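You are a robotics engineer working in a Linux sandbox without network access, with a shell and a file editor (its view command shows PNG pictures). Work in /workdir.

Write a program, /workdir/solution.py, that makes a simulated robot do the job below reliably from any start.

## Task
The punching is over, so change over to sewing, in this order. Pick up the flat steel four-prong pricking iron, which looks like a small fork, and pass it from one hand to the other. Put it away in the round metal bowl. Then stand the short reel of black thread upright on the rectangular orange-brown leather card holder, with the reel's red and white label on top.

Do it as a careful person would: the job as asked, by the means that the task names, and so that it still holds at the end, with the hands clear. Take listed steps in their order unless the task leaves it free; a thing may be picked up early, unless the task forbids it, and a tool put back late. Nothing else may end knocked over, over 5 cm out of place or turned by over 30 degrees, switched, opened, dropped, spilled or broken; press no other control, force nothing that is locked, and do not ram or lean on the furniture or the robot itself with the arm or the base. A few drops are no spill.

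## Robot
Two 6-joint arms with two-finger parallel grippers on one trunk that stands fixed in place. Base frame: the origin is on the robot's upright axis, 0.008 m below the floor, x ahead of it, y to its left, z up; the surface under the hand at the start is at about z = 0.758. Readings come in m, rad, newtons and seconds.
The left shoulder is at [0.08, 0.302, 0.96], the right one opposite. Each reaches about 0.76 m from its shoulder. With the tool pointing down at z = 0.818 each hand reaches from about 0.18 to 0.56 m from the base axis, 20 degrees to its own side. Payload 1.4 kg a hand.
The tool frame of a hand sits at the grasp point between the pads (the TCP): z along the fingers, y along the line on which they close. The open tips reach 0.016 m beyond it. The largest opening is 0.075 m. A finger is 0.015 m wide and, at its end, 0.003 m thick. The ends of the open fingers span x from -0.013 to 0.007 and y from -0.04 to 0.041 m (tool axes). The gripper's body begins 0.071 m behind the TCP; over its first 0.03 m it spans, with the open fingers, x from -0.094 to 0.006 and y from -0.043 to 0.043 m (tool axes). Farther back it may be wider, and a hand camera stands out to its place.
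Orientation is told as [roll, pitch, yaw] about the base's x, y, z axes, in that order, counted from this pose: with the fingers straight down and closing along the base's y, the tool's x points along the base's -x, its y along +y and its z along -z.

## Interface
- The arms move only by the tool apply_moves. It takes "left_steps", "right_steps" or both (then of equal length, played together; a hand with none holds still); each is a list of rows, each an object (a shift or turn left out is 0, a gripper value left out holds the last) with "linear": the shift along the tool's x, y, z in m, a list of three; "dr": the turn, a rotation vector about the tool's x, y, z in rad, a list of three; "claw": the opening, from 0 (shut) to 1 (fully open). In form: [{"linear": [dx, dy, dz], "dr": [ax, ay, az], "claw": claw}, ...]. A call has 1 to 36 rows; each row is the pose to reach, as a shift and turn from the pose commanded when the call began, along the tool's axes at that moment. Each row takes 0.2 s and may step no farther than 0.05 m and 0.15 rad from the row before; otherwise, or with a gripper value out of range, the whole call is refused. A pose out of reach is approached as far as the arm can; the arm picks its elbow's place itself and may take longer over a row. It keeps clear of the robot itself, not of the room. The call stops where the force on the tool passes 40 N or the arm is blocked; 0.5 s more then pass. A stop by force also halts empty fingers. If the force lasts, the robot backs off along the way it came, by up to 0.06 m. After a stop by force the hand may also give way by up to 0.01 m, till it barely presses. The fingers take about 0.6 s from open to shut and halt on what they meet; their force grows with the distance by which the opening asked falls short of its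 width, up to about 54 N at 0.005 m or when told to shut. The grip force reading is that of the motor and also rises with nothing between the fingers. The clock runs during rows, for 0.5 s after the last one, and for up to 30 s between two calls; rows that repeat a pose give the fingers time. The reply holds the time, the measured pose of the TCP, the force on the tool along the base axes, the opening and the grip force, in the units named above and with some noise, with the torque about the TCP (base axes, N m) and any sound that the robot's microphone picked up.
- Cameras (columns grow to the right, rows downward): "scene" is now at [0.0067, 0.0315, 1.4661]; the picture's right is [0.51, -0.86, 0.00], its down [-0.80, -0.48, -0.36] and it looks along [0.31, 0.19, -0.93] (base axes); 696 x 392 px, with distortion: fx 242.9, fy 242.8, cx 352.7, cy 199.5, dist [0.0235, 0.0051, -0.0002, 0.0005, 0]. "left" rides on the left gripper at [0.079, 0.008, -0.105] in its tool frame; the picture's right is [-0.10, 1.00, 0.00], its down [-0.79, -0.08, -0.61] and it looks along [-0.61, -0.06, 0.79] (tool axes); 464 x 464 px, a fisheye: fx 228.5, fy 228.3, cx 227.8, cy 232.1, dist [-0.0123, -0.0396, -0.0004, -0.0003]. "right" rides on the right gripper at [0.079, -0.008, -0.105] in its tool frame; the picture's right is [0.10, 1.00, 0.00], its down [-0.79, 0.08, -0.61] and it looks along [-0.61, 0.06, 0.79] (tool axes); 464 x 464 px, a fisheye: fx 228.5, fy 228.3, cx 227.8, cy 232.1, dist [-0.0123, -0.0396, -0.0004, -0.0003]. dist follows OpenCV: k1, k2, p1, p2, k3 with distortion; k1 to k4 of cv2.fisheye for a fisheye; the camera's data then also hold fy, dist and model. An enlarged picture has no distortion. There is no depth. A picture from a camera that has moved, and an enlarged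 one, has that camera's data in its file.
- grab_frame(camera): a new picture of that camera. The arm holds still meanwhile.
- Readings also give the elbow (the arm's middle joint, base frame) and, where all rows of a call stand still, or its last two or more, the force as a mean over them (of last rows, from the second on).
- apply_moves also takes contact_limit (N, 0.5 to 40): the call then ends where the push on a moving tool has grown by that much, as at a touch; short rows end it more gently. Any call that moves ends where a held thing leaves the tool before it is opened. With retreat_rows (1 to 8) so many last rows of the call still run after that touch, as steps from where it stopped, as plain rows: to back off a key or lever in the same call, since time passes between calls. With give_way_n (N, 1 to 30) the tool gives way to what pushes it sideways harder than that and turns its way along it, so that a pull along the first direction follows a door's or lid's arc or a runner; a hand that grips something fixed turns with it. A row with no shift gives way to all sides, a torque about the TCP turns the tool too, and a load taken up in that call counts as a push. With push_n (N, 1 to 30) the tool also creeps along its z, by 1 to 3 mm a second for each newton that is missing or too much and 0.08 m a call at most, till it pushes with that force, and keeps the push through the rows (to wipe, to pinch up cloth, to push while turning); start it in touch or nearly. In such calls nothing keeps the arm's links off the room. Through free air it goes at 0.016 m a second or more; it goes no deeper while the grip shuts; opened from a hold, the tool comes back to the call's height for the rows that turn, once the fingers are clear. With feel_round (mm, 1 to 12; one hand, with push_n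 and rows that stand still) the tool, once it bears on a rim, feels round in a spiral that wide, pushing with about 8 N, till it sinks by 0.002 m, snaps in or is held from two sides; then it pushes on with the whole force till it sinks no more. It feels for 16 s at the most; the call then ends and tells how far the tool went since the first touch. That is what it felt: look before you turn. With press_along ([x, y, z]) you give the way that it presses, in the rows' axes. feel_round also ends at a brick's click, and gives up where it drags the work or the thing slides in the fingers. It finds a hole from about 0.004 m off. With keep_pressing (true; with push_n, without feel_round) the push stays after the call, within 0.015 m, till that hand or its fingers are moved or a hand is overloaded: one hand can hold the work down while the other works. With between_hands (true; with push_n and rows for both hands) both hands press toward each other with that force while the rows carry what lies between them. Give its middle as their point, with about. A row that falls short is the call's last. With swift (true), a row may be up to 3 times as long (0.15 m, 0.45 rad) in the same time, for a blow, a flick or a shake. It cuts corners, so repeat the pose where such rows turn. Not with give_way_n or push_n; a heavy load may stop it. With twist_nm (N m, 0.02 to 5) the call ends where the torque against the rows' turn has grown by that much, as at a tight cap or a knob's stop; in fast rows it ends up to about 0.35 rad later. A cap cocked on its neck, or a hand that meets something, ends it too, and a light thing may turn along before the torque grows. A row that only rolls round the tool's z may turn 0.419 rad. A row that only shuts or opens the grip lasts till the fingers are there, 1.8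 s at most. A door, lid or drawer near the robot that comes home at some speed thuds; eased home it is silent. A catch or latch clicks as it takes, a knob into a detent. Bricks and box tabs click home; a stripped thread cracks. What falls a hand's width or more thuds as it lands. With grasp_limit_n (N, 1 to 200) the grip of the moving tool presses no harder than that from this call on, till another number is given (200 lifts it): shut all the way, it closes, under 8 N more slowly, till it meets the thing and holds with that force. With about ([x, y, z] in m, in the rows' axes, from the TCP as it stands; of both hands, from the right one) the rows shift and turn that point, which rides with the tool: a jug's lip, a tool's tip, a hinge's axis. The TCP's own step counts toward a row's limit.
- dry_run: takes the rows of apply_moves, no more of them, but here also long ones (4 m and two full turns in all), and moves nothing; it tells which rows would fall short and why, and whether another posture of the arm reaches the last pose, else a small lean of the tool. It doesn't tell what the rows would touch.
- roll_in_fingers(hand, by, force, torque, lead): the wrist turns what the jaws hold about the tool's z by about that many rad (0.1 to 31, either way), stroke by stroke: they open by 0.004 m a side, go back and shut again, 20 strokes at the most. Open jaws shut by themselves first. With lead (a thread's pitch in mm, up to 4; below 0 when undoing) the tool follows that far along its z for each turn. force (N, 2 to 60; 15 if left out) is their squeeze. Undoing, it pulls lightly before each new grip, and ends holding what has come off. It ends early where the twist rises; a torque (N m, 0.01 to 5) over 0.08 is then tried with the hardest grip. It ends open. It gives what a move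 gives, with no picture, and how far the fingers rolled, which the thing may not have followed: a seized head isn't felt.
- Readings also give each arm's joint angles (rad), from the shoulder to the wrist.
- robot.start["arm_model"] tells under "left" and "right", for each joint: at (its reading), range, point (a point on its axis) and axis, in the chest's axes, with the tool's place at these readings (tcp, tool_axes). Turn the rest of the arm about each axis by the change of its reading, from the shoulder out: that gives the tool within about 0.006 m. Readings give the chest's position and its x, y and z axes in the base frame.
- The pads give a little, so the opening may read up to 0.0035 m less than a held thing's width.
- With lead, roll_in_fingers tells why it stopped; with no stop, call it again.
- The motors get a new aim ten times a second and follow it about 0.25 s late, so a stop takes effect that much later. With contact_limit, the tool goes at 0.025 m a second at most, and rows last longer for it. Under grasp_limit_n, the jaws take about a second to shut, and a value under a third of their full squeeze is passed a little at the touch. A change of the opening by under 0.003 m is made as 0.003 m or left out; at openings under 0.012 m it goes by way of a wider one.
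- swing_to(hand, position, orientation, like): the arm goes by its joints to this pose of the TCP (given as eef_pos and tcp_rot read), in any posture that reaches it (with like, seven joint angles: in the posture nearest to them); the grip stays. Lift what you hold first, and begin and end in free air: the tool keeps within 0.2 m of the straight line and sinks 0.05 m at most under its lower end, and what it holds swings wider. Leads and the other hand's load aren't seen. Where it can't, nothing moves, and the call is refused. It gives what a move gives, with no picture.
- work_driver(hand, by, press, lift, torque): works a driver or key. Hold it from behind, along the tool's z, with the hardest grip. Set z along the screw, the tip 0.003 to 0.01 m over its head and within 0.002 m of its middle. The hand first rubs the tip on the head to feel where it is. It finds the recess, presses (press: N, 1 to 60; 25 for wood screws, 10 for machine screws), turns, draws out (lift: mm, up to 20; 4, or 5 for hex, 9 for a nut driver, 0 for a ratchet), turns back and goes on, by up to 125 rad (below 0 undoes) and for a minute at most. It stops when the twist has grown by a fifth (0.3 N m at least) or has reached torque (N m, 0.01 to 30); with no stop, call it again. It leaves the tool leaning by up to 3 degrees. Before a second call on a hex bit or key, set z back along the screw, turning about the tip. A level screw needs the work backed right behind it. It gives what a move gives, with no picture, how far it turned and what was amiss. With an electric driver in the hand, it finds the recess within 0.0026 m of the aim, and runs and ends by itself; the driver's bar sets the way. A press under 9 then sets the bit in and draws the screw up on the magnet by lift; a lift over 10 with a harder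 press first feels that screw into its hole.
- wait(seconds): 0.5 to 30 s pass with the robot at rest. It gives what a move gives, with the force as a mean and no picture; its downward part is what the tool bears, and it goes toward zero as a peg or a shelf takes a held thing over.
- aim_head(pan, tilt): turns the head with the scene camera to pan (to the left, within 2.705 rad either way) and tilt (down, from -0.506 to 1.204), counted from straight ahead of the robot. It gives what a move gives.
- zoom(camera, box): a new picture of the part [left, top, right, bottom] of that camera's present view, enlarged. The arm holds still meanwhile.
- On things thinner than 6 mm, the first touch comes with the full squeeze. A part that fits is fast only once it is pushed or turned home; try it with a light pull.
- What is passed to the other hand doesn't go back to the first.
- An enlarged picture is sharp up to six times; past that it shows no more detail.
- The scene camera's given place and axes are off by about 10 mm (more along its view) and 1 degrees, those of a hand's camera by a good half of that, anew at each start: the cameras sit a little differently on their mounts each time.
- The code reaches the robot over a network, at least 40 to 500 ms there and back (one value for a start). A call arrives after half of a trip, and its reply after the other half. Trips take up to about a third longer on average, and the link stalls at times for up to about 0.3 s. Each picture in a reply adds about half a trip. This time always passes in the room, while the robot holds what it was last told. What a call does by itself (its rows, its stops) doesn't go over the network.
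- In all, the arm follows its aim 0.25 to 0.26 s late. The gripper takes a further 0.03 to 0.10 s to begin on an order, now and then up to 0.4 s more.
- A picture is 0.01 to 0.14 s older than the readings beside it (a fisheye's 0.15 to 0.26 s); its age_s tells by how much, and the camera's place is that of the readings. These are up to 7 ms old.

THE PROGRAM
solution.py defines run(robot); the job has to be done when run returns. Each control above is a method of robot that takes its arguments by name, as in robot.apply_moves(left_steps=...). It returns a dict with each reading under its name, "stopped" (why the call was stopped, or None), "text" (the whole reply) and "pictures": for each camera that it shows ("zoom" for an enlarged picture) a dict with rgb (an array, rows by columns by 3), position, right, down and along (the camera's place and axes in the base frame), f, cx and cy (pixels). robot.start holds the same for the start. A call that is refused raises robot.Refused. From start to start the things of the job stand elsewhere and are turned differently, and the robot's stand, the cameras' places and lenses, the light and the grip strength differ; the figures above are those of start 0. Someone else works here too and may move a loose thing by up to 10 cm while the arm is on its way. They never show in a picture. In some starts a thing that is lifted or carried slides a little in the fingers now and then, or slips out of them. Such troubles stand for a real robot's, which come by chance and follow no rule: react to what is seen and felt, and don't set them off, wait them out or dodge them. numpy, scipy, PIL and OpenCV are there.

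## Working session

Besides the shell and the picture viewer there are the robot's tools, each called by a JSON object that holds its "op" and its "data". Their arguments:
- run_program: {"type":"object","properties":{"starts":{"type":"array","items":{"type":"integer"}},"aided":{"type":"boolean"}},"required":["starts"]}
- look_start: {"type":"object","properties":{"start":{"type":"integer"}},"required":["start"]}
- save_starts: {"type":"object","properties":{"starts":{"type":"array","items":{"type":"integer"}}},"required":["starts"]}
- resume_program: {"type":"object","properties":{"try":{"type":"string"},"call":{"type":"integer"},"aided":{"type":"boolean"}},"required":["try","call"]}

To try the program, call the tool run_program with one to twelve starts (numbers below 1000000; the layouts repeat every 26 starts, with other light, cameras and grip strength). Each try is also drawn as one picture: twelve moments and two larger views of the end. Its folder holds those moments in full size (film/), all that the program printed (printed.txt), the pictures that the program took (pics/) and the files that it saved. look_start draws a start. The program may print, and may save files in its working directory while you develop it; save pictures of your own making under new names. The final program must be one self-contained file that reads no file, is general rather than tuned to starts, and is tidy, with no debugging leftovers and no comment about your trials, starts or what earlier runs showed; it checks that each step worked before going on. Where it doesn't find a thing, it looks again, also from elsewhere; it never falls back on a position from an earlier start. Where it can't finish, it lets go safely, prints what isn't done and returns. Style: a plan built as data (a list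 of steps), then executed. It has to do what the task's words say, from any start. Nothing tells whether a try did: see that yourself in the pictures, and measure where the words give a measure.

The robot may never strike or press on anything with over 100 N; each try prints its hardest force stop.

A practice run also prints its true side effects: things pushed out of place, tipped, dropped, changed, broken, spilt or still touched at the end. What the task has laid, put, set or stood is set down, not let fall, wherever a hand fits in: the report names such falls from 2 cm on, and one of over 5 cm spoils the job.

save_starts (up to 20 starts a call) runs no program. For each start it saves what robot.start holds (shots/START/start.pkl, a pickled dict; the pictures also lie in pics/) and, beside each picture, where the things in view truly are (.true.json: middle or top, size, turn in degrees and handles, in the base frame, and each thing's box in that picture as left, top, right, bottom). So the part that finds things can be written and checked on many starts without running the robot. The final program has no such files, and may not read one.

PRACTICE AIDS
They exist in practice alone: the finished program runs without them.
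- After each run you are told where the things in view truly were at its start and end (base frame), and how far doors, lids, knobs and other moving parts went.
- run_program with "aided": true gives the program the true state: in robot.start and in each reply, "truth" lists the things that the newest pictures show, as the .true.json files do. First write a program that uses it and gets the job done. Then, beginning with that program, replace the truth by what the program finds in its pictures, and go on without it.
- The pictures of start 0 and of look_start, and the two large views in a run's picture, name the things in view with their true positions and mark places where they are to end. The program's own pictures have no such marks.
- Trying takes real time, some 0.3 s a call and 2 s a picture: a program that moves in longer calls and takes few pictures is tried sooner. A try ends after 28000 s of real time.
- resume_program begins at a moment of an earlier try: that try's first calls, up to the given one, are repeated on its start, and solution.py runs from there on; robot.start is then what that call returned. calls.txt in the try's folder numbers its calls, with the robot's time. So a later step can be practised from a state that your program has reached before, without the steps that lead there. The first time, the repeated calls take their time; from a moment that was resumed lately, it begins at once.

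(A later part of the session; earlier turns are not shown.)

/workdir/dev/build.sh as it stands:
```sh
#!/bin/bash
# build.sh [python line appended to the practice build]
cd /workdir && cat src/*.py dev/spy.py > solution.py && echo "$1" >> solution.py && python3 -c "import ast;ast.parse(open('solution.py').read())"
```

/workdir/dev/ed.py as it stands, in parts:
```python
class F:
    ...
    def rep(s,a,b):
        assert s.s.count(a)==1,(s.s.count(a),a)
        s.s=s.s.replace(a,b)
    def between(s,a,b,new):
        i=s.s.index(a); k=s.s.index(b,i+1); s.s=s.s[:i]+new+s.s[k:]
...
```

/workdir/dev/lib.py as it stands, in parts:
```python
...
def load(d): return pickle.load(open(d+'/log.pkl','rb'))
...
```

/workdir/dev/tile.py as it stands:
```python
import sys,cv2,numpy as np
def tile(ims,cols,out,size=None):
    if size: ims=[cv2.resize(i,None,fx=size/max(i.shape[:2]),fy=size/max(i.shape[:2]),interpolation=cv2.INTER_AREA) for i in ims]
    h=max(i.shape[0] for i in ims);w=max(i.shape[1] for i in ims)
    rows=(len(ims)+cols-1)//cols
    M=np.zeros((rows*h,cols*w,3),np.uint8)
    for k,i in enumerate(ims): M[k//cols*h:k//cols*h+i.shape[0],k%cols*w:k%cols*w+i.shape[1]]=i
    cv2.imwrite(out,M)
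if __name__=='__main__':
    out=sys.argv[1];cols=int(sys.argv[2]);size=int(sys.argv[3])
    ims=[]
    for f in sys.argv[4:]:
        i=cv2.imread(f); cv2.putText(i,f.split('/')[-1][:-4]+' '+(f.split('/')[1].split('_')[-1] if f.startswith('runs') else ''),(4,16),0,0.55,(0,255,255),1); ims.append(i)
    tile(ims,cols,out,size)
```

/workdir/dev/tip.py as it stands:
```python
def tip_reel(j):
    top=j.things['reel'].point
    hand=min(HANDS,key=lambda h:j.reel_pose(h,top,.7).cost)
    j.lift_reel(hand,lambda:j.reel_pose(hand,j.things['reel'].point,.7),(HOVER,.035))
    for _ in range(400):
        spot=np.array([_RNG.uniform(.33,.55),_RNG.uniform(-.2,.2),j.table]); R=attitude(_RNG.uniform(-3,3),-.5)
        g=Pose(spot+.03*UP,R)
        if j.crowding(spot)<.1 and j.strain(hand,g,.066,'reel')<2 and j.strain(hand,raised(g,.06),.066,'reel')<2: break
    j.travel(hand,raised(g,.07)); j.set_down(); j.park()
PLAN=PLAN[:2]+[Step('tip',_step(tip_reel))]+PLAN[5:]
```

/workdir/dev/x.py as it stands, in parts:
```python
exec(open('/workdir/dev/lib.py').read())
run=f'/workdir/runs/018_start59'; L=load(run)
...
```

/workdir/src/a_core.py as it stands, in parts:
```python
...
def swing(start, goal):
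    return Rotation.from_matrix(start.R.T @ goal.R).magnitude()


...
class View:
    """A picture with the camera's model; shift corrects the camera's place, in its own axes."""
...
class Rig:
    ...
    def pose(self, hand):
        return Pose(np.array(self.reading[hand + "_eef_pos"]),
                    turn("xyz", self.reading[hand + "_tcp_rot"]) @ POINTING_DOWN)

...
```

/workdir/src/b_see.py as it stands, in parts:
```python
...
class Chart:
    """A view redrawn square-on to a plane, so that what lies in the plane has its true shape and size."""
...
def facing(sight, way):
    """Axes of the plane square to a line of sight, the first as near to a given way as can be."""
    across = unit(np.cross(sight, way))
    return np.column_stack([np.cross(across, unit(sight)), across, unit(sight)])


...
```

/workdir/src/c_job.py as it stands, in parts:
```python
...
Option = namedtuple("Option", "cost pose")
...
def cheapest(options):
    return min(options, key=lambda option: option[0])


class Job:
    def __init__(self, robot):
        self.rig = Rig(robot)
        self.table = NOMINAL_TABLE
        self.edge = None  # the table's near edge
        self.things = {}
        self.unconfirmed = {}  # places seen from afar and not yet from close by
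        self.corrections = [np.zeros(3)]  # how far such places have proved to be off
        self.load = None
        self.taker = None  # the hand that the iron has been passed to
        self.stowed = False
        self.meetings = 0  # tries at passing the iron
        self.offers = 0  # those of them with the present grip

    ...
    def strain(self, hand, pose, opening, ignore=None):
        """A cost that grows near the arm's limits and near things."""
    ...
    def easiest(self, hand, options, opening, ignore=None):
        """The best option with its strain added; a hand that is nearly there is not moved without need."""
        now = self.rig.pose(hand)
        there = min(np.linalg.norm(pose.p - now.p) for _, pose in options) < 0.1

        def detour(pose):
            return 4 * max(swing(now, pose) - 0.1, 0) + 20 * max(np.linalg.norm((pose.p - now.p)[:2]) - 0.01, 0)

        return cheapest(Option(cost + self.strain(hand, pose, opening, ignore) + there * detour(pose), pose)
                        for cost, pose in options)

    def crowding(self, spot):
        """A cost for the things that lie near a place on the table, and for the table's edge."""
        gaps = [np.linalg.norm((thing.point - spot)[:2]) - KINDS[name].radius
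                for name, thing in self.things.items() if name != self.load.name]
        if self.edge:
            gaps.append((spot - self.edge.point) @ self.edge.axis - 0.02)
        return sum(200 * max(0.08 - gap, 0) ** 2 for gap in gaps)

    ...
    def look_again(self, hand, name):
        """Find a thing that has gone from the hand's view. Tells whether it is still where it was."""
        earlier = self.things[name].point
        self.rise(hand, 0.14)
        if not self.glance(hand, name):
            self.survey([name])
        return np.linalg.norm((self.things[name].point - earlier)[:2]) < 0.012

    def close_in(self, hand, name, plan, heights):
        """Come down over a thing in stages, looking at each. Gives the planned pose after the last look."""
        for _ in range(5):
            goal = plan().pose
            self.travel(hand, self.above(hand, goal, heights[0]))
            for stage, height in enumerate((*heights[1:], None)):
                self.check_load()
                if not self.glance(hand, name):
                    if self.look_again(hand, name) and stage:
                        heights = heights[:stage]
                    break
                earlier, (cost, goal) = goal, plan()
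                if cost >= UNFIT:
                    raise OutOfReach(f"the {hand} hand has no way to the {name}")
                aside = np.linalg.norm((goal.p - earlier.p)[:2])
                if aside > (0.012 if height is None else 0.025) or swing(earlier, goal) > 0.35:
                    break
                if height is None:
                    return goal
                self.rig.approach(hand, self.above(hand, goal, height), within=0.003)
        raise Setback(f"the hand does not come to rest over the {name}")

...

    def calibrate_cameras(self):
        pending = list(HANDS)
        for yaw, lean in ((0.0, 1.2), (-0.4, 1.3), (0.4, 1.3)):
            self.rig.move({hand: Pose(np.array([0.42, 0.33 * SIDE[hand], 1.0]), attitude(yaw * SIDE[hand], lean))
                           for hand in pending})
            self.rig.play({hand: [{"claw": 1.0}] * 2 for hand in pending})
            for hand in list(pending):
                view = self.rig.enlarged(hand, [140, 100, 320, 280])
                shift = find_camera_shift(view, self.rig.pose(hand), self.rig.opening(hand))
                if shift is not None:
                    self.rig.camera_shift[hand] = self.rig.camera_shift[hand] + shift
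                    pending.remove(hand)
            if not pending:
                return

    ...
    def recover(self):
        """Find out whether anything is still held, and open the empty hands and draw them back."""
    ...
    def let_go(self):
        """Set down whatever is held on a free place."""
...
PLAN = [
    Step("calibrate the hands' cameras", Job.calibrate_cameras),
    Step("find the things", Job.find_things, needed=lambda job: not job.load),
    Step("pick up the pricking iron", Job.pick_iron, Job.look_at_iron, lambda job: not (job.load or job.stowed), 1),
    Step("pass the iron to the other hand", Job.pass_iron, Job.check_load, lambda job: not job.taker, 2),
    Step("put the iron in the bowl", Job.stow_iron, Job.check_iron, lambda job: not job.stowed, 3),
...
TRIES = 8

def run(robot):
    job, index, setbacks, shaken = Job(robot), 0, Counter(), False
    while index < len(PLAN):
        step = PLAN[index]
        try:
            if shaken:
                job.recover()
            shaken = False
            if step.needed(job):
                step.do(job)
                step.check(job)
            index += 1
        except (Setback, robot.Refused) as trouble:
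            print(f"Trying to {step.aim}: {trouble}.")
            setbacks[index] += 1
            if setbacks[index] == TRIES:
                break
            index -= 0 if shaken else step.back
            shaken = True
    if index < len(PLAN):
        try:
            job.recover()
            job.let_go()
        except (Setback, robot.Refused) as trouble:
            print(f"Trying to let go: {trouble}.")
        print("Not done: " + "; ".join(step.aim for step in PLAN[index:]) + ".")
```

View /workdir/dev/v.png

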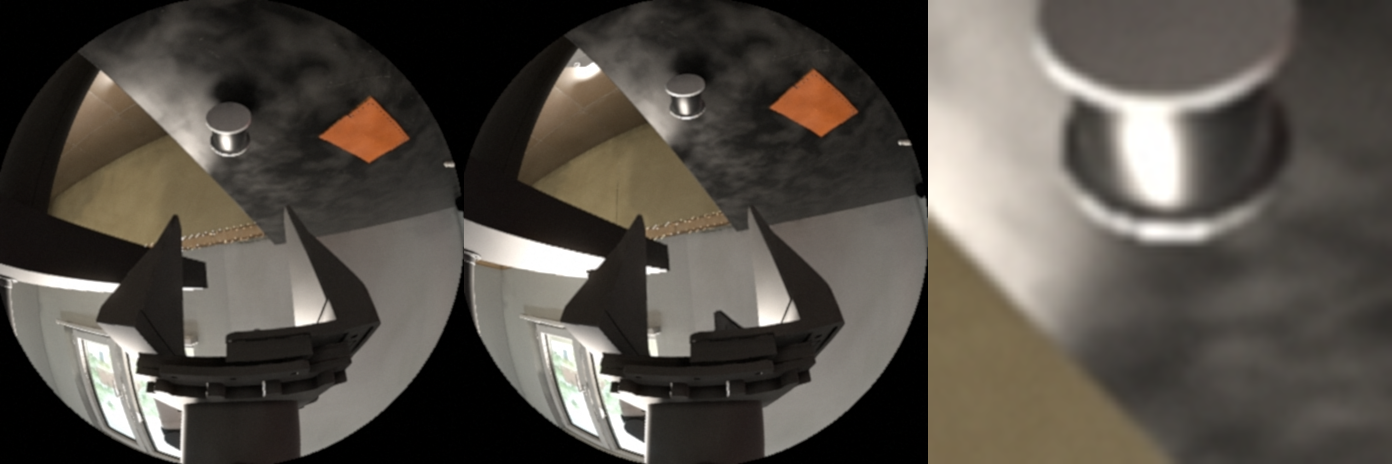

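```bash
cd /workdir && PYTHONPATH=dev python3 - <<'E'
from ed import F
with F('src/c_job.py') as f:
    f.rep('''        self.load = None
        self.taker = None''','''        self.blind = []  # poses over which a hand's camera has failed to see what was there
        self.load = None
        self.taker = None''')
    f.between('''        """The best option with its strain added; a hand''','''    def crowding(self''','''        """The best option, counting strain, needless moves of a hand that is nearly there, and failed views."""
        now = self.rig.pose(hand)
        there = min(np.linalg.norm(pose.p - now.p) for _, pose in options) < 0.1

        def burden(pose):
            detour = 4 * max(swing(now, pose) - 0.1, 0) + 20 * max(np.linalg.norm((pose.p - now.p)[:2]) - 0.01, 0)
            alike = [max(0.4 - swing(blind, pose), 0) for blind in self.blind if np.linalg.norm(blind.p - pose.p) < 0.1]
            return self.strain(hand, pose, opening, ignore) + there * detour + 7 * sum(alike)

        return cheapest(Option(cost + burden(pose), pose) for cost, pose in options)

''')
    f.rep('''                    if self.look_again(hand, name) and stage:
                        heights = heights[:stage]
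                    break
''','''                    unmoved = self.look_again(hand, name)
                    if unmoved and stage:
                        heights = heights[:stage]
                    elif unmoved:
                        self.blind.append(goal)
                    break
''')
E
cat dev/ed.py; sed -n '/def easiest/,/def free_spots/p' src/c_job.py; sed -n '/== pass_iron/,/== stow_iron/p' runs/018_start93/trace.txt | cut -c1-240; sed -n '/== stand_reel/,$p' runs/018_start93/trace.txt | cut -c1-240
```

```text
class F:
    def __init__(s,p): s.p=p; s.s=open(p).read()
    def rep(s,a,b):
        assert s.s.count(a)==1,(s.s.count(a),a)
        s.s=s.s.replace(a,b)
    def between(s,a,b,new):
        i=s.s.index(a); k=s.s.index(b,i+1); s.s=s.s[:i]+new+s.s[k:]
    def __enter__(s): return s
    def __exit__(s,t,*a):
        if t is None: open(s.p,'w').write(s.s)
    def easiest(self, hand, options, opening, ignore=None):
        """The best option, counting strain, needless moves of a hand that is nearly there, and failed views."""
        now = self.rig.pose(hand)
        there = min(np.linalg.norm(pose.p - now.p) for _, pose in options) < 0.1

        def burden(pose):
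            detour = 4 * max(swing(now, pose) - 0.1, 0) + 20 * max(np.linalg.norm((pose.p - now.p)[:2]) - 0.01, 0)
            alike = [max(0.4 - swing(blind, pose), 0) for blind in self.blind if np.linalg.norm(blind.p - pose.p) < 0.1]
            return self.strain(hand, pose, opening, ignore) + there * detour + 7 * sum(alike)

        return cheapest(Option(cost + burden(pose), pose) for cost, pose in options)

    def crowding(self, spot):
        """A cost for the things that lie near a place on the table, and for the table's edge."""
        gaps = [np.linalg.norm((thing.point - spot)[:2]) - KINDS[name].radius
                for name, thing in self.things.items() if name != self.load.name]
        if self.edge:
            gaps.append((spot - self.edge.point) @ self.edge.axis - 0.02)
        return sum(200 * max(0.08 - gap, 0) ** 2 for gap in gaps)

    def free_spots(self):
[26] == pass_iron 36.8
[28] STOPPED practice drop
[28] SETBACK the move was stopped (practice drop)
[28]   end w [0.04, 0.0] (believe, [387.4, -66.3, 831.7], -177, -2, local, [33.3, 0.0, 13.7]) (true, iron, [0.413, -0.181, 0.824], 6.0, 1, [0.821, 0.828], 26)
[32] == find_things 51.7
[36] survey {bowl: ([1.5, -2.5, 0.1], 0.79), reel: ([4.6, -2.0, 0.1], 0.97), holder: ([1.4, 0.0, 0.1], 1.0), iron: ([3.0, -2.0, -0.4], 0.98)} TRUE {reel: ([0.566, -0.109, 0.759], 42.0, 0), iron: ([0.393, -0.098, 0.746], 16.0, 0)}
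[36] == pick_iron 52.8
[39] glance right iron (at, [400.6, -94.3, 746.5], ax, -160, 0, local, [29.0, 9.2, 98.2], score, 0.97) (err, [7.6, 3.7, -2.5])
[42] glance right iron (at, [399.5, -91.3, 746.2], ax, -161, 0, local, [37.3, 3.6, 39.6], score, 0.93) (err, [6.5, 6.7, -2.8])
[47] touch True [429.9, -80.1, 762.2] [-1.7, -1.4, 5.4]
[49] grip right 0.0 -> 0.0059 58.2
[52]   held ([2.0, 0.1, 0.6], 0.87)
[52] == pass_iron 78.7
[56]   held ([-0.3, -0.7, -0.8], 0.83)
[56] load w [0.04, 0.0059] (believe, [398.3, 3.1, 846.6], -166, -2, local, [36.0, 0.0, 10.7]) (true, iron, [0.396, -0.003, 0.849], 10.0, 41, [0.842, 0.856], 56)
[58]   held MISS
[58] SETBACK the left hand does not see the offered iron
[58]   end w [0.04, 0.0059] (believe, [398.3, 3.1, 846.6], -166, -2, local, [36.0, 0.0, 10.7]) (true, iron, [0.396, -0.003, 0.849], 10.0, 41, [0.842, 0.856], 58)
[60] == pass_iron 95.7
[64]   held ([-0.6, -0.5, -0.8], 0.89)
[64] load w [0.04, 0.0059] (believe, [391.0, -1.3, 828.0], 166, 2, local, [36.5, 0.0, 10.6]) (true, iron, [0.391, -0.007, 0.827], -17.0, 39, [0.817, 0.837], 64)
[66]   held ([6.1, 2.8, -0.5], 0.95)
[70]   held ([-1.4, -1.4, 0.7], 0.8)
[71]   fingers [1.0, -11.0]
[74]   fingers [-3.0, -4.0]
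[74] offset [-2.7, 1.5, 14.9] seat [-1.7, -1.1, 5.6] giver [423.3, -18.7, 838.1]
[75] grip left 0.0 -> 0.0037 58.5
[78]   end w [0.0037, 0.026] (believe, [397.8, -13.5, 820.0], 165, 0, local, [-5.0, 0.0, 7.7]) (true, iron, [0.391, -0.007, 0.827], -17.0, 39, [0.817, 0.837], 74)
[78] == stow_iron 125.2
[159] == stand_reel 251.2
[160] STOPPED practice drop
[160] SETBACK the move was stopped (practice drop)
[164] == find_reel_and_holder 265.6
[168] survey {reel: ([3.1, 1.7, 5.1], 1.0), holder: ([-0.1, 4.6, 5.1], 1.0)} TRUE {reel: ([0.575, -0.155, 0.759], 38.0, 0)}
[168] == pick_reel 266.7
[171] glance right reel (at, [581.9, -152.4, 782.4], ax, 0, 1, local, [26.3, 4.6, 78.9], score, 1.0) (err, [6.9, 2.6, 8.4])
[174] glance right reel (at, [654.0, -144.6, 782.9], ax, 0, 1, local, [-52.2, -12.9, 60.7], score, 1.0) (err, [5.0, 8.4, 8.9])
[174] SETBACK the right hand has no way to the reel
[178] == find_reel_and_holder 287.1
[182] survey {reel: ([0.2, 4.1, 8.9], 1.0), holder: ([-1.6, 6.7, 8.9], 1.0)} TRUE {reel: ([0.649, -0.153, 0.759], 41.0, 0)}
[182] == pick_reel 288.2
[185] glance right reel (at, [656.0, -150.5, 787.6], ax, 0, 1, local, [38.1, 2.0, 70.8], score, 1.0) (err, [7.0, 2.5, 13.6])
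[188]   approach off [-0.5, 0.1, -10.4]
[189] glance right reel (at, [655.9, -147.3, 782.0], ax, 0, 1, local, [12.5, 2.9, 25.9], score, 1.0) (err, [6.9, 5.7, 8.0])
[193] glance right reel (at, [655.1, -143.4, 779.1], ax, 0, 1, local, [1.3, 3.8, 8.5], score, 1.0) (err, [6.1, 9.6, 5.1])
[194]   approach off [-0.1, -1.9, -5.4]
[195] grip right 0.0 -> 0.0313 26.6
[197] == stand_reel 311.3
[199] glance right holder (at, [599.0, -231.0, 753.4], ax, 9, 0, local, [32.6, -14.0, 79.7], score, 1.0) (err, [11.0, -1.0, 6.4])
[202] glance right holder (at, [596.4, -230.1, 749.2], ax, 9, 0, local, [35.2, 1.3, 51.9], score, 1.0) (err, [8.4, -0.1, 2.2])
[205] glance right holder (at, [594.5, -226.6, 750.2], ax, 10, 0, local, [21.0, 3.3, 36.0], score, 1.0) (err, [6.5, 3.4, 3.2])
[210] touch True [592.8, -227.1, 774.1] [-1.1, -0.5, 5.0]
[218] survey {reel: ([7.9, 1.2, 0.2], 1.0), holder: ([3.9, 3.8, 3.2], 0.99)} TRUE {reel: ([0.591, -0.234, 0.762], 33.0, 0)}
```

```bash
cd /workdir && PYTHONPATH=dev python3 - <<'E'
from ed import F
with F('src/c_job.py') as f:
    f.rep('''    def calibrate_cameras(self):
''','''    def calibrate_cameras(self):
        """Place each hand's camera by its view of the fingertips; where they never show, its told place has to do."""
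''')
    i=f.s.index('def run(robot):')
    f.s=f.s[:i]+'''def run(robot):
    troubles = (Setback, robot.Refused, ValueError, cv2.error)
    job, index, setbacks, shaken = Job(robot), 0, Counter(), False
    while index < len(PLAN):
        step = PLAN[index]
        try:
            if shaken:
                job.recover()
            shaken = False
            if step.needed(job):
                step.do(job)
                step.check(job)
            index += 1
        except troubles as trouble:
            print(f"Trying to {step.aim}: {trouble}.")
            setbacks[index] += 1
            if setbacks[index] == TRIES:
                break
            index -= 0 if shaken else step.back
            shaken = True
    if index < len(PLAN):
        try:
            job.recover()
            job.let_go()
        except troubles as trouble:
            print(f"Trying to let go: {trouble}.")
        print("Not done: " + "; ".join(step.aim for step in PLAN[index:]) + ".")
'''
E
cat > dev/lint.py <<'E'
import ast,re,collections,glob
s=''.join(open(f).read() for f in sorted(glob.glob('/workdir/src/*.py'))); t=ast.parse(s)
for i,l in enumerate(s.split('\n'),1):
    if len(l)>120 or l!=l.rstrip(): print('line',i,len(l))
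words=collections.Counter(re.findall(r'\w+',s))
for n in ast.walk(t):
    if isinstance(n,(ast.FunctionDef,ast.ClassDef)) and words[n.name]<2 and n.name!='run': print('unused def',n.name)
    if isinstance(n,ast.Attribute) and isinstance(n.ctx,ast.Store) and words[n.attr]<2: print('unused attr',n.attr)
    if isinstance(n,ast.alias) and words[n.asname or n.name]<2: print('unused import',n.name)
    if isinstance(n,ast.FunctionDef):
        st={x.id for x in ast.walk(n) if isinstance(x,ast.Name) and isinstance(x.ctx,ast.Store)}|{a.arg for a in n.args.args}
        ld={x.id for x in ast.walk(n) if isinstance(x,ast.Name) and isinstance(x.ctx,ast.Load)}
        if st-ld-{'_','self'}: print('unused local',n.name,st-ld-{'_','self'})
for n in t.body:
    for x in ast.walk(n) if isinstance(n,ast.Assign) else ():
        if isinstance(x,ast.Name) and isinstance(x.ctx,ast.Store) and words[x.id]<2: print('unused const',x.id)
print(len(s.split('\n')),'lines')
E
python3 dev/lint.py; dev/build.sh "$(cat dev/tip.py)"
```

```text
1333 lines
```

{"op": "run_program", "data": {"starts": [59,61,33,35,37,39,98,99], "aided": true}}

```text
start 59: the program ran to its end; ended at 219 s after 110 calls; force stops 0; side effects: none; picture: runs/019_start59/film.png
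truly, at the start (base frame, m): four-prong pricking iron middle [0.354, -0.273, 0.743], turned 148.0 degrees; metal bowl top [0.508, 0.079, 0.742], turned -2.0 degrees; thread reel middle [0.463, -0.018, 0.755], turned 146.0 degrees; leather card holder middle [0.499, -0.129, 0.742], turned -46.0 degrees; metal bowl middle [0.508, 0.079, 0.761], turned -2.0 degrees
truly, at the end (base frame, m): four-prong pricking iron middle [0.354, -0.273, 0.743], turned 148.0 degrees; metal bowl top [0.508, 0.079, 0.742], turned -2.0 degrees; thread reel middle [0.499, -0.131, 0.758], turned 139.0 degrees; leather card holder middle [0.499, -0.129, 0.742], turned -46.0 degrees

start 61: the program ran to its end; ended at 208 s after 104 calls; force stops 0; side effects: none; picture: runs/019_start61/film.png
truly, at the start (base frame, m): four-prong pricking iron middle [0.45, -0.223, 0.746], turned -175.0 degrees; metal bowl top [0.485, 0.162, 0.745], turned -123.0 degrees; thread reel middle [0.382, -0.042, 0.758], turned -122.0 degrees; leather card holder middle [0.559, -0.022, 0.745], turned -131.0 degrees; metal bowl middle [0.485, 0.162, 0.764], turned -123.0 degrees
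truly, at the end (base frame, m): four-prong pricking iron middle [0.45, -0.223, 0.746], turned -175.0 degrees; metal bowl top [0.485, 0.162, 0.745], turned -123.0 degrees; thread reel middle [0.558, -0.024, 0.761], turned -17.0 degrees; leather card holder middle [0.559, -0.022, 0.745], turned -131.0 degrees; metal bowl middle [0.485, 0.162, 0.764], turned -123.0 degrees

start 33: the program ran to its end; ended at 181 s after 101 calls; force stops 0; side effects: none; picture: runs/019_start33/film.png
truly, at the start (base frame, m): four-prong pricking iron middle [0.354, -0.273, 0.757], turned 148.0 degrees; metal bowl top [0.508, 0.079, 0.756], turned -2.0 degrees; thread reel middle [0.463, -0.018, 0.769], turned 146.0 degrees; leather card holder middle [0.499, -0.129, 0.756], turned -46.0 degrees; metal bowl middle [0.508, 0.079, 0.775], turned -2.0 degrees
truly, at the end (base frame, m): four-prong pricking iron middle [0.354, -0.273, 0.757], turned 148.0 degrees; metal bowl top [0.508, 0.079, 0.756], turned -2.0 degrees; thread reel middle [0.501, -0.131, 0.772], turned 125.0 degrees; leather card holder middle [0.499, -0.129, 0.756], turned -46.0 degrees

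start 35: the program ran to its end; ended at 187 s after 100 calls; force stops 0; side effects: none; picture: runs/019_start35/film.png
truly, at the start (base frame, m): four-prong pricking iron middle [0.45, -0.223, 0.761], turned -175.0 degrees; metal bowl top [0.485, 0.162, 0.76], turned -123.0 degrees; thread reel middle [0.382, -0.042, 0.773], turned -122.0 degrees; leather card holder middle [0.559, -0.023, 0.76], turned -131.0 degrees; metal bowl middle [0.485, 0.162, 0.779], turned -123.0 degrees
truly, at the end (base frame, m): four-prong pricking iron middle [0.45, -0.223, 0.761], turned -175.0 degrees; metal bowl top [0.485, 0.162, 0.76], turned -123.0 degrees; thread reel middle [0.56, -0.021, 0.776], turned -6.0 degrees; leather card holder middle [0.559, -0.023, 0.76], turned -131.0 degrees; metal bowl middle [0.485, 0.162, 0.779], turned -123.0 degrees

start 37: the program ran to its end; ended at 187 s after 111 calls; force stops 0; side effects: none; picture: runs/019_start37/film.png
truly, at the start (base frame, m): four-prong pricking iron middle [0.486, -0.203, 0.756], turned 105.0 degrees; metal bowl top [0.456, 0.122, 0.755], turned -125.0 degrees; thread reel middle [0.379, -0.128, 0.769], turned -102.0 degrees; leather card holder middle [0.499, -0.083, 0.755], turned -29.0 degrees; metal bowl middle [0.456, 0.122, 0.775], turned -125.0 degrees
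truly, at the end (base frame, m): four-prong pricking iron middle [0.486, -0.203, 0.756], turned 105.0 degrees; metal bowl top [0.456, 0.122, 0.755], turned -125.0 degrees; thread reel middle [0.502, -0.081, 0.772], turned -51.0 degrees; leather card holder middle [0.5, -0.083, 0.755], turned -29.0 degrees; metal bowl middle [0.456, 0.122, 0.775], turned -125.0 degrees

start 39: the program ran to its end; ended at 316 s after 163 calls; force stops 0; side effects: none; picture: runs/019_start39/film.png
truly, at the start (base frame, m): four-prong pricking iron middle [0.332, -0.129, 0.745], turned 73.0 degrees; metal bowl top [0.339, 0.165, 0.744], turned 155.0 degrees; thread reel middle [0.429, 0.004, 0.758], turned 12.0 degrees; leather card holder middle [0.494, -0.199, 0.744], turned -176.0 degrees; metal bowl middle [0.339, 0.165, 0.764], turned 155.0 degrees
truly, at the end (base frame, m): four-prong pricking iron middle [0.332, -0.129, 0.745], turned 73.0 degrees; metal bowl top [0.339, 0.165, 0.744], turned 155.0 degrees; thread reel middle [0.496, -0.202, 0.761], turned 96.0 degrees; leather card holder middle [0.494, -0.199, 0.744], turned -176.0 degrees; metal bowl middle [0.339, 0.165, 0.764], turned 155.0 degrees
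Trying to turn the reel label up: the reel's label is not on top.

start 98: the program ran to its end; ended at 219 s after 102 calls; force stops 0; side effects: none; picture: runs/019_start98/film.png
truly, at the start (base frame, m): four-prong pricking iron middle [0.532, -0.171, 0.752], turned -72.0 degrees; metal bowl top [0.376, 0.228, 0.751], turned -139.0 degrees; thread reel middle [0.358, -0.126, 0.765], turned 21.0 degrees; leather card holder middle [0.578, -0.056, 0.751], turned 31.0 degrees; metal bowl middle [0.376, 0.228, 0.77], turned -139.0 degrees
truly, at the end (base frame, m): four-prong pricking iron middle [0.532, -0.171, 0.752], turned -72.0 degrees; metal bowl top [0.376, 0.228, 0.751], turned -139.0 degrees; thread reel middle [0.582, -0.056, 0.767], turned 87.0 degrees; leather card holder middle [0.578, -0.056, 0.751], turned 31.0 degrees; metal bowl middle [0.376, 0.228, 0.77], turned -139.0 degrees; double-sided tape roll middle [0.642, 0.466, 0.758], turned -86.0 degrees

start 99: the program ran to its end; ended at 207 s after 97 calls; force stops 0; side effects: none; picture: runs/019_start99/film.png
truly, at the start (base frame, m): four-prong pricking iron middle [0.463, -0.267, 0.743], turned -107.0 degrees; metal bowl top [0.387, 0.213, 0.743], turned -117.0 degrees; thread reel middle [0.39, 0.1, 0.756], turned 72.0 degrees; leather card holder middle [0.468, -0.02, 0.743], turned -157.0 degrees; metal bowl middle [0.387, 0.213, 0.762], turned -117.0 degrees
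truly, at the end (base frame, m): four-prong pricking iron middle [0.463, -0.267, 0.743], turned -107.0 degrees; metal bowl top [0.387, 0.213, 0.743], turned -117.0 degrees; thread reel middle [0.465, -0.025, 0.759], turned 7.0 degrees; leather card holder middle [0.468, -0.02, 0.743], turned -157.0 degrees; metal bowl middle [0.387, 0.213, 0.762], turned -117.0 degrees
```

```bash
cd /workdir && cat src/*.py > solution.py && python3 -c "import solution; print(len(solution.PLAN))" && grep -n -i "truth\|pickle\|open(\|practice\|debug" solution.py; md5sum solution.py
```

```text
9
d0035ee489c80580f601cb86beefb4fb  solution.py
```

{"op": "run_program", "data": {"starts": [104,105,106,107,108,109,110,111,112,113,114,115]}}

```text
start 104: the program ran to its end; ended at 147 s after 101 calls; force stops 0; side effects: none; picture: runs/020_start104/film.png
truly, at the start (base frame, m): four-prong pricking iron middle [0.346, -0.059, 0.749], turned -89.0 degrees; metal bowl top [0.361, 0.365, 0.748], turned -109.0 degrees; thread reel middle [0.374, 0.146, 0.762], turned -28.0 degrees; leather card holder middle [0.486, 0.102, 0.748], turned -155.0 degrees; metal bowl middle [0.361, 0.365, 0.767], turned -109.0 degrees; clear ruler middle [0.678, 0.31, 0.749], turned 156.0 degrees
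truly, at the end (base frame, m): four-prong pricking iron middle [0.339, 0.361, 0.777], turned -165.0 degrees; metal bowl top [0.356, 0.363, 0.748], turned -107.0 degrees; thread reel middle [0.482, 0.101, 0.764], turned -27.0 degrees; leather card holder middle [0.486, 0.102, 0.748], turned -155.0 degrees; metal bowl middle [0.356, 0.363, 0.767], turned -107.0 degrees; double-sided tape roll middle [0.596, 0.547, 0.755], turned -84.0 degrees

start 105: the program ran to its end; ended at 208 s after 104 calls; force stops 0; side effects: none; picture: runs/020_start105/film.png
truly, at the start (base frame, m): four-prong pricking iron middle [0.319, -0.18, 0.759], turned 154.0 degrees; metal bowl top [0.443, 0.134, 0.758], turned -4.0 degrees; thread reel middle [0.357, -0.011, 0.772], turned -175.0 degrees; leather card holder middle [0.591, -0.065, 0.758], turned -100.0 degrees; metal bowl middle [0.443, 0.134, 0.777], turned -4.0 degrees
truly, at the end (base frame, m): four-prong pricking iron middle [0.427, 0.145, 0.783], turned 154.0 degrees; metal bowl top [0.442, 0.135, 0.758], turned -4.0 degrees; thread reel middle [0.596, -0.064, 0.775], turned 163.0 degrees; leather card holder middle [0.591, -0.065, 0.758], turned -100.0 degrees; metal bowl middle [0.442, 0.135, 0.777], turned -4.0 degrees; double-sided tape roll middle [0.605, 0.486, 0.765], turned -83.0 degrees

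start 106: the program ran to its end; ended at 158 s after 103 calls; force stops 0; side effects: none; picture: runs/020_start106/film.png
truly, at the start (base frame, m): four-prong pricking iron middle [0.382, -0.155, 0.744], turned -108.0 degrees; metal bowl top [0.416, 0.24, 0.743], turned 148.0 degrees; thread reel middle [0.344, 0.072, 0.756], turned 34.0 degrees; leather card holder middle [0.431, -0.03, 0.743], turned 153.0 degrees; metal bowl middle [0.416, 0.24, 0.762], turned 148.0 degrees
truly, at the end (base frame, m): four-prong pricking iron middle [0.391, 0.243, 0.772], turned 175.0 degrees; metal bowl top [0.411, 0.24, 0.743], turned 148.0 degrees; thread reel middle [0.431, -0.031, 0.759], turned 32.0 degrees; leather card holder middle [0.431, -0.03, 0.743], turned 153.0 degrees; metal bowl middle [0.411, 0.24, 0.762], turned 148.0 degrees

start 107: the program ran to its end; ended at 186 s after 99 calls; force stops 0; side effects: none; picture: runs/020_start107/film.png
truly, at the start (base frame, m): four-prong pricking iron middle [0.38, -0.289, 0.743], turned -154.0 degrees; metal bowl top [0.369, 0.18, 0.742], turned -39.0 degrees; thread reel middle [0.299, -0.093, 0.756], turned -61.0 degrees; leather card holder middle [0.618, -0.049, 0.742], turned 17.0 degrees; metal bowl middle [0.369, 0.18, 0.761], turned -39.0 degrees
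truly, at the end (base frame, m): four-prong pricking iron middle [0.35, 0.183, 0.767], turned 163.0 degrees; metal bowl top [0.368, 0.18, 0.742], turned -39.0 degrees; thread reel middle [0.623, -0.045, 0.758], turned -78.0 degrees; leather card holder middle [0.617, -0.049, 0.742], turned 17.0 degrees; metal bowl middle [0.368, 0.18, 0.761], turned -39.0 degrees; double-sided tape roll middle [0.656, 0.417, 0.749], turned -91.0 degrees

start 108: the program ran to its end; ended at 151 s after 99 calls; force stops 0; side effects: none; picture: runs/020_start108/film.png
truly, at the start (base frame, m): four-prong pricking iron middle [0.442, -0.168, 0.751], turned 77.0 degrees; metal bowl top [0.404, 0.186, 0.751], turned -97.0 degrees; thread reel middle [0.292, 0.127, 0.764], turned 66.0 degrees; leather card holder middle [0.511, 0.025, 0.751], turned 142.0 degrees; metal bowl middle [0.404, 0.186, 0.77], turned -97.0 degrees
truly, at the end (base frame, m): four-prong pricking iron middle [0.389, 0.191, 0.779], turned -20.0 degrees; metal bowl top [0.404, 0.186, 0.751], turned -97.0 degrees; thread reel middle [0.512, 0.023, 0.767], turned 58.0 degrees; leather card holder middle [0.511, 0.025, 0.751], turned 142.0 degrees; metal bowl middle [0.404, 0.186, 0.77], turned -97.0 degrees; double-sided tape roll middle [0.63, 0.521, 0.758], turned -88.0 degrees

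start 109: the program ran to its end; ended at 181 s after 104 calls; force stops 0; side effects: none; picture: runs/020_start109/film.png
truly, at the start (base frame, m): four-prong pricking iron middle [0.313, -0.257, 0.749], turned -145.0 degrees; metal bowl top [0.458, 0.132, 0.748], turned 49.0 degrees; thread reel middle [0.29, 0.14, 0.761], turned -43.0 degrees; leather card holder middle [0.386, -0.08, 0.748], turned 127.0 degrees; metal bowl middle [0.458, 0.132, 0.767], turned 49.0 degrees
truly, at the end (base frame, m): four-prong pricking iron middle [0.44, 0.13, 0.776], turned -167.0 degrees; metal bowl top [0.456, 0.132, 0.748], turned 47.0 degrees; thread reel middle [0.384, -0.083, 0.764], turned -44.0 degrees; leather card holder middle [0.386, -0.08, 0.748], turned 127.0 degrees; metal bowl middle [0.456, 0.132, 0.767], turned 47.0 degrees

start 110: the program ran to its end; ended at 235 s after 144 calls; force stops 0; side effects: none; picture: runs/020_start110/film.png
truly, at the start (base frame, m): four-prong pricking iron middle [0.547, -0.276, 0.751], turned -21.0 degrees; metal bowl top [0.408, 0.135, 0.75], turned 129.0 degrees; thread reel middle [0.276, 0.04, 0.764], turned -117.0 degrees; leather card holder middle [0.468, -0.101, 0.75], turned 57.0 degrees; metal bowl middle [0.408, 0.135, 0.77], turned 129.0 degrees
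truly, at the end (base frame, m): four-prong pricking iron middle [0.386, 0.146, 0.776], turned -25.0 degrees; metal bowl top [0.401, 0.136, 0.75], turned 129.0 degrees; thread reel middle [0.471, -0.103, 0.767], turned -149.0 degrees; leather card holder middle [0.468, -0.101, 0.75], turned 57.0 degrees; metal bowl middle [0.401, 0.136, 0.77], turned 129.0 degrees
Trying to pass the iron to the other hand: the iron needed a better grip and has been set down.

start 111: the program ran to its end; ended at 169 s after 98 calls; force stops 0; side effects: none; picture: runs/020_start111/film.png
truly, at the start (base frame, m): four-prong pricking iron middle [0.354, -0.273, 0.743], turned 148.0 degrees; metal bowl top [0.508, 0.079, 0.743], turned -2.0 degrees; thread reel middle [0.463, -0.018, 0.756], turned 146.0 degrees; leather card holder middle [0.499, -0.129, 0.743], turned -46.0 degrees; metal bowl middle [0.508, 0.079, 0.762], turned -2.0 degrees
truly, at the end (base frame, m): four-prong pricking iron middle [0.49, 0.09, 0.771], turned 155.0 degrees; metal bowl top [0.505, 0.083, 0.743], turned 0.0 degrees; thread reel middle [0.501, -0.129, 0.759], turned 106.0 degrees; leather card holder middle [0.499, -0.129, 0.743], turned -46.0 degrees

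start 112: the program ran to its end; ended at 172 s after 100 calls; force stops 0; side effects: none; picture: runs/020_start112/film.png
truly, at the start (base frame, m): four-prong pricking iron middle [0.388, -0.044, 0.758], turned -29.0 degrees; metal bowl top [0.452, 0.173, 0.757], turned 78.0 degrees; thread reel middle [0.392, 0.037, 0.771], turned -106.0 degrees; leather card holder middle [0.563, -0.096, 0.757], turned -113.0 degrees; metal bowl middle [0.452, 0.173, 0.777], turned 78.0 degrees
truly, at the end (base frame, m): four-prong pricking iron middle [0.436, 0.178, 0.787], turned -16.0 degrees; metal bowl top [0.452, 0.173, 0.757], turned 78.0 degrees; thread reel middle [0.564, -0.095, 0.774], turned -130.0 degrees; leather card holder middle [0.563, -0.096, 0.757], turned -113.0 degrees; metal bowl middle [0.452, 0.173, 0.777], turned 78.0 degrees; double-sided tape roll middle [0.645, 0.498, 0.764], turned -87.0 degrees

start 113: the program ran to its end; ended at 167 s after 99 calls; force stops 0; side effects: none; picture: runs/020_start113/film.png
truly, at the start (base frame, m): four-prong pricking iron middle [0.45, -0.223, 0.757], turned -175.0 degrees; metal bowl top [0.485, 0.162, 0.756], turned -123.0 degrees; thread reel middle [0.382, -0.042, 0.769], turned -122.0 degrees; leather card holder middle [0.559, -0.023, 0.756], turned -131.0 degrees; metal bowl middle [0.485, 0.162, 0.775], turned -123.0 degrees
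truly, at the end (base frame, m): four-prong pricking iron middle [0.465, 0.169, 0.784], turned 161.0 degrees; metal bowl top [0.481, 0.163, 0.756], turned -124.0 degrees; thread reel middle [0.561, -0.021, 0.772], turned -132.0 degrees; leather card holder middle [0.559, -0.023, 0.756], turned -131.0 degrees; metal bowl middle [0.481, 0.163, 0.775], turned -124.0 degrees

start 114: the program ran to its end; ended at 186 s after 109 calls; force stops 0; side effects: none; picture: runs/020_start114/film.png
truly, at the start (base frame, m): four-prong pricking iron middle [0.487, -0.175, 0.745], turned -168.0 degrees; metal bowl top [0.366, 0.132, 0.744], turned -96.0 degrees; thread reel middle [0.506, -0.017, 0.758], turned 63.0 degrees; leather card holder middle [0.605, -0.058, 0.744], turned 167.0 degrees; metal bowl middle [0.366, 0.132, 0.763], turned -96.0 degrees
truly, at the end (base frame, m): four-prong pricking iron middle [0.348, 0.138, 0.769], turned 154.0 degrees; metal bowl top [0.365, 0.133, 0.744], turned -96.0 degrees; thread reel middle [0.611, -0.054, 0.761], turned 54.0 degrees; leather card holder middle [0.605, -0.059, 0.744], turned 167.0 degrees; metal bowl middle [0.365, 0.133, 0.763], turned -96.0 degrees

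start 115: the program ran to its end; ended at 157 s after 102 calls; force stops 0; side effects: none; picture: runs/020_start115/film.png
truly, at the start (base frame, m): four-prong pricking iron middle [0.486, -0.203, 0.755], turned 105.0 degrees; metal bowl top [0.456, 0.122, 0.754], turned -125.0 degrees; thread reel middle [0.379, -0.128, 0.768], turned -102.0 degrees; leather card holder middle [0.499, -0.083, 0.754], turned -29.0 degrees; metal bowl middle [0.456, 0.122, 0.774], turned -125.0 degrees
truly, at the end (base frame, m): four-prong pricking iron middle [0.442, 0.128, 0.783], turned -22.0 degrees; metal bowl top [0.456, 0.122, 0.754], turned -125.0 degrees; thread reel middle [0.499, -0.084, 0.771], turned -104.0 degrees; leather card holder middle [0.499, -0.083, 0.754], turned -29.0 degrees; metal bowl middle [0.456, 0.122, 0.774], turned -125.0 degrees
```

```bash
cd /workdir && cp solution.py solution_020.py && cp -r src src_020 && ls runs/020_start109 runs/020_start109/film && ls runs/020_start109/pics | tail -8
```

```text
runs/020_start109:
calls.txt
film
film.png
pics
printed.txt
solution.py

runs/020_start109/film:
00_0s.png
01_11s.png
02_25s.png
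03_41s.png
04_59s.png
05_72s.png
06_93s.png
07_109s.png
08_125s.png
09_149s.png
10_167s.png
11_181s.png
114_left.json
114_left.png
127_scene.json
127_scene.png
128_zoom.json
128_zoom.png
129_zoom.json
129_zoom.png
```

View /workdir/runs/020_start109/film.png

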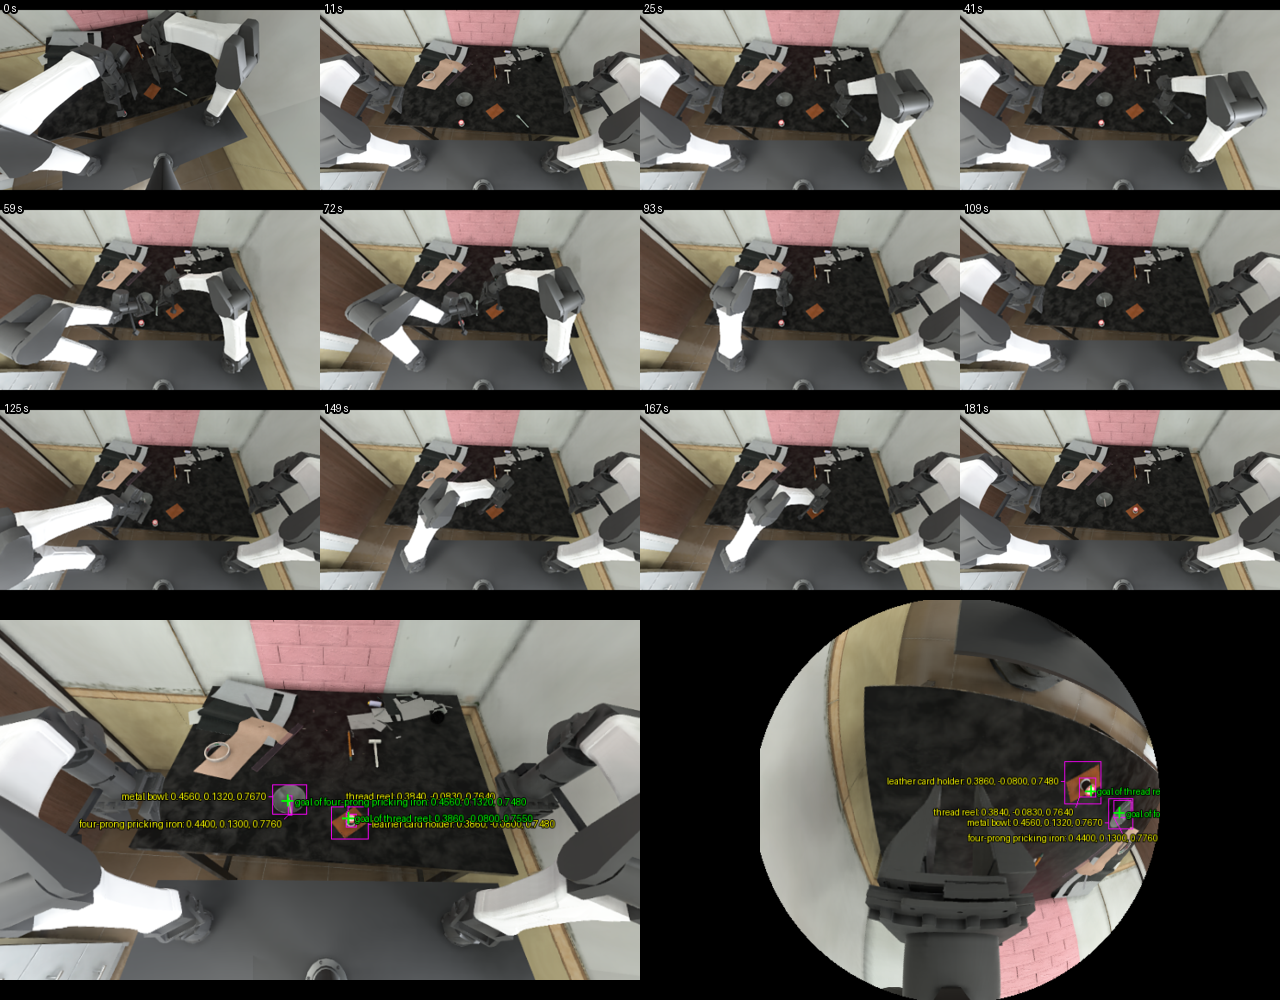

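```bash
cd /workdir && cat > dev/ends.py <<'E'
exec(open('/workdir/dev/lib.py').read())
rows=[]
for run in sorted(glob.glob(f'/workdir/runs/{sys.argv[1]}_*')):
    z=sorted(glob.glob(run+'/pics/*_zoom.png'),key=lambda p:int(p.split('/')[-1].split('_')[0]))[-2:]
    views=[View(dict(json.load(open(p[:-3]+'json')),rgb=cv2.imread(p)[...,::-1].copy())) for p in z]
    cells=[]
    for f,h in ((find_bowl,.04),(find_reel,.03)):
        best=None
        for v,y in zip(views,(-.15,.2)):
            s=f(v,np.array([.47,y,.755+h]),.29)
            if s and (best is None or s.score>best[0].score): best=(s,v)
        im=np.zeros((200,200,3),np.uint8) if best is None else Chart(best[1],best[0].point,.075,.00075,facing(best[0].point-best[1].origin,best[1].axes[:,0])).rgb.astype(np.uint8)
        cells.append(cv2.resize(im,(200,200)))
    im=np.ascontiguousarray(np.hstack(cells)); cv2.putText(im,run.split('start')[-1],(4,18),0,.6,(255,255,0),1); rows.append(im)
while len(rows)%4: rows.append(rows[0]*0)
cv2.imwrite('/workdir/dev/v.png',np.vstack([np.hstack(rows[i:i+4]) for i in range(0,len(rows),4)])[...,::-1])
E
cat runs/020_start109/pics/129_zoom.json; python3 dev/ends.py 020
```

```text
{"position": [0.028, 0.0001, 1.4763], "right": [0.0016, -1.0, 0.0], "down": [-0.8673, -0.0014, -0.4978], "along": [0.4978, 0.0008, -0.8673], "f": 607.5, "cx": 517.6, "cy": 188.7, "age_s": 0.029}
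```

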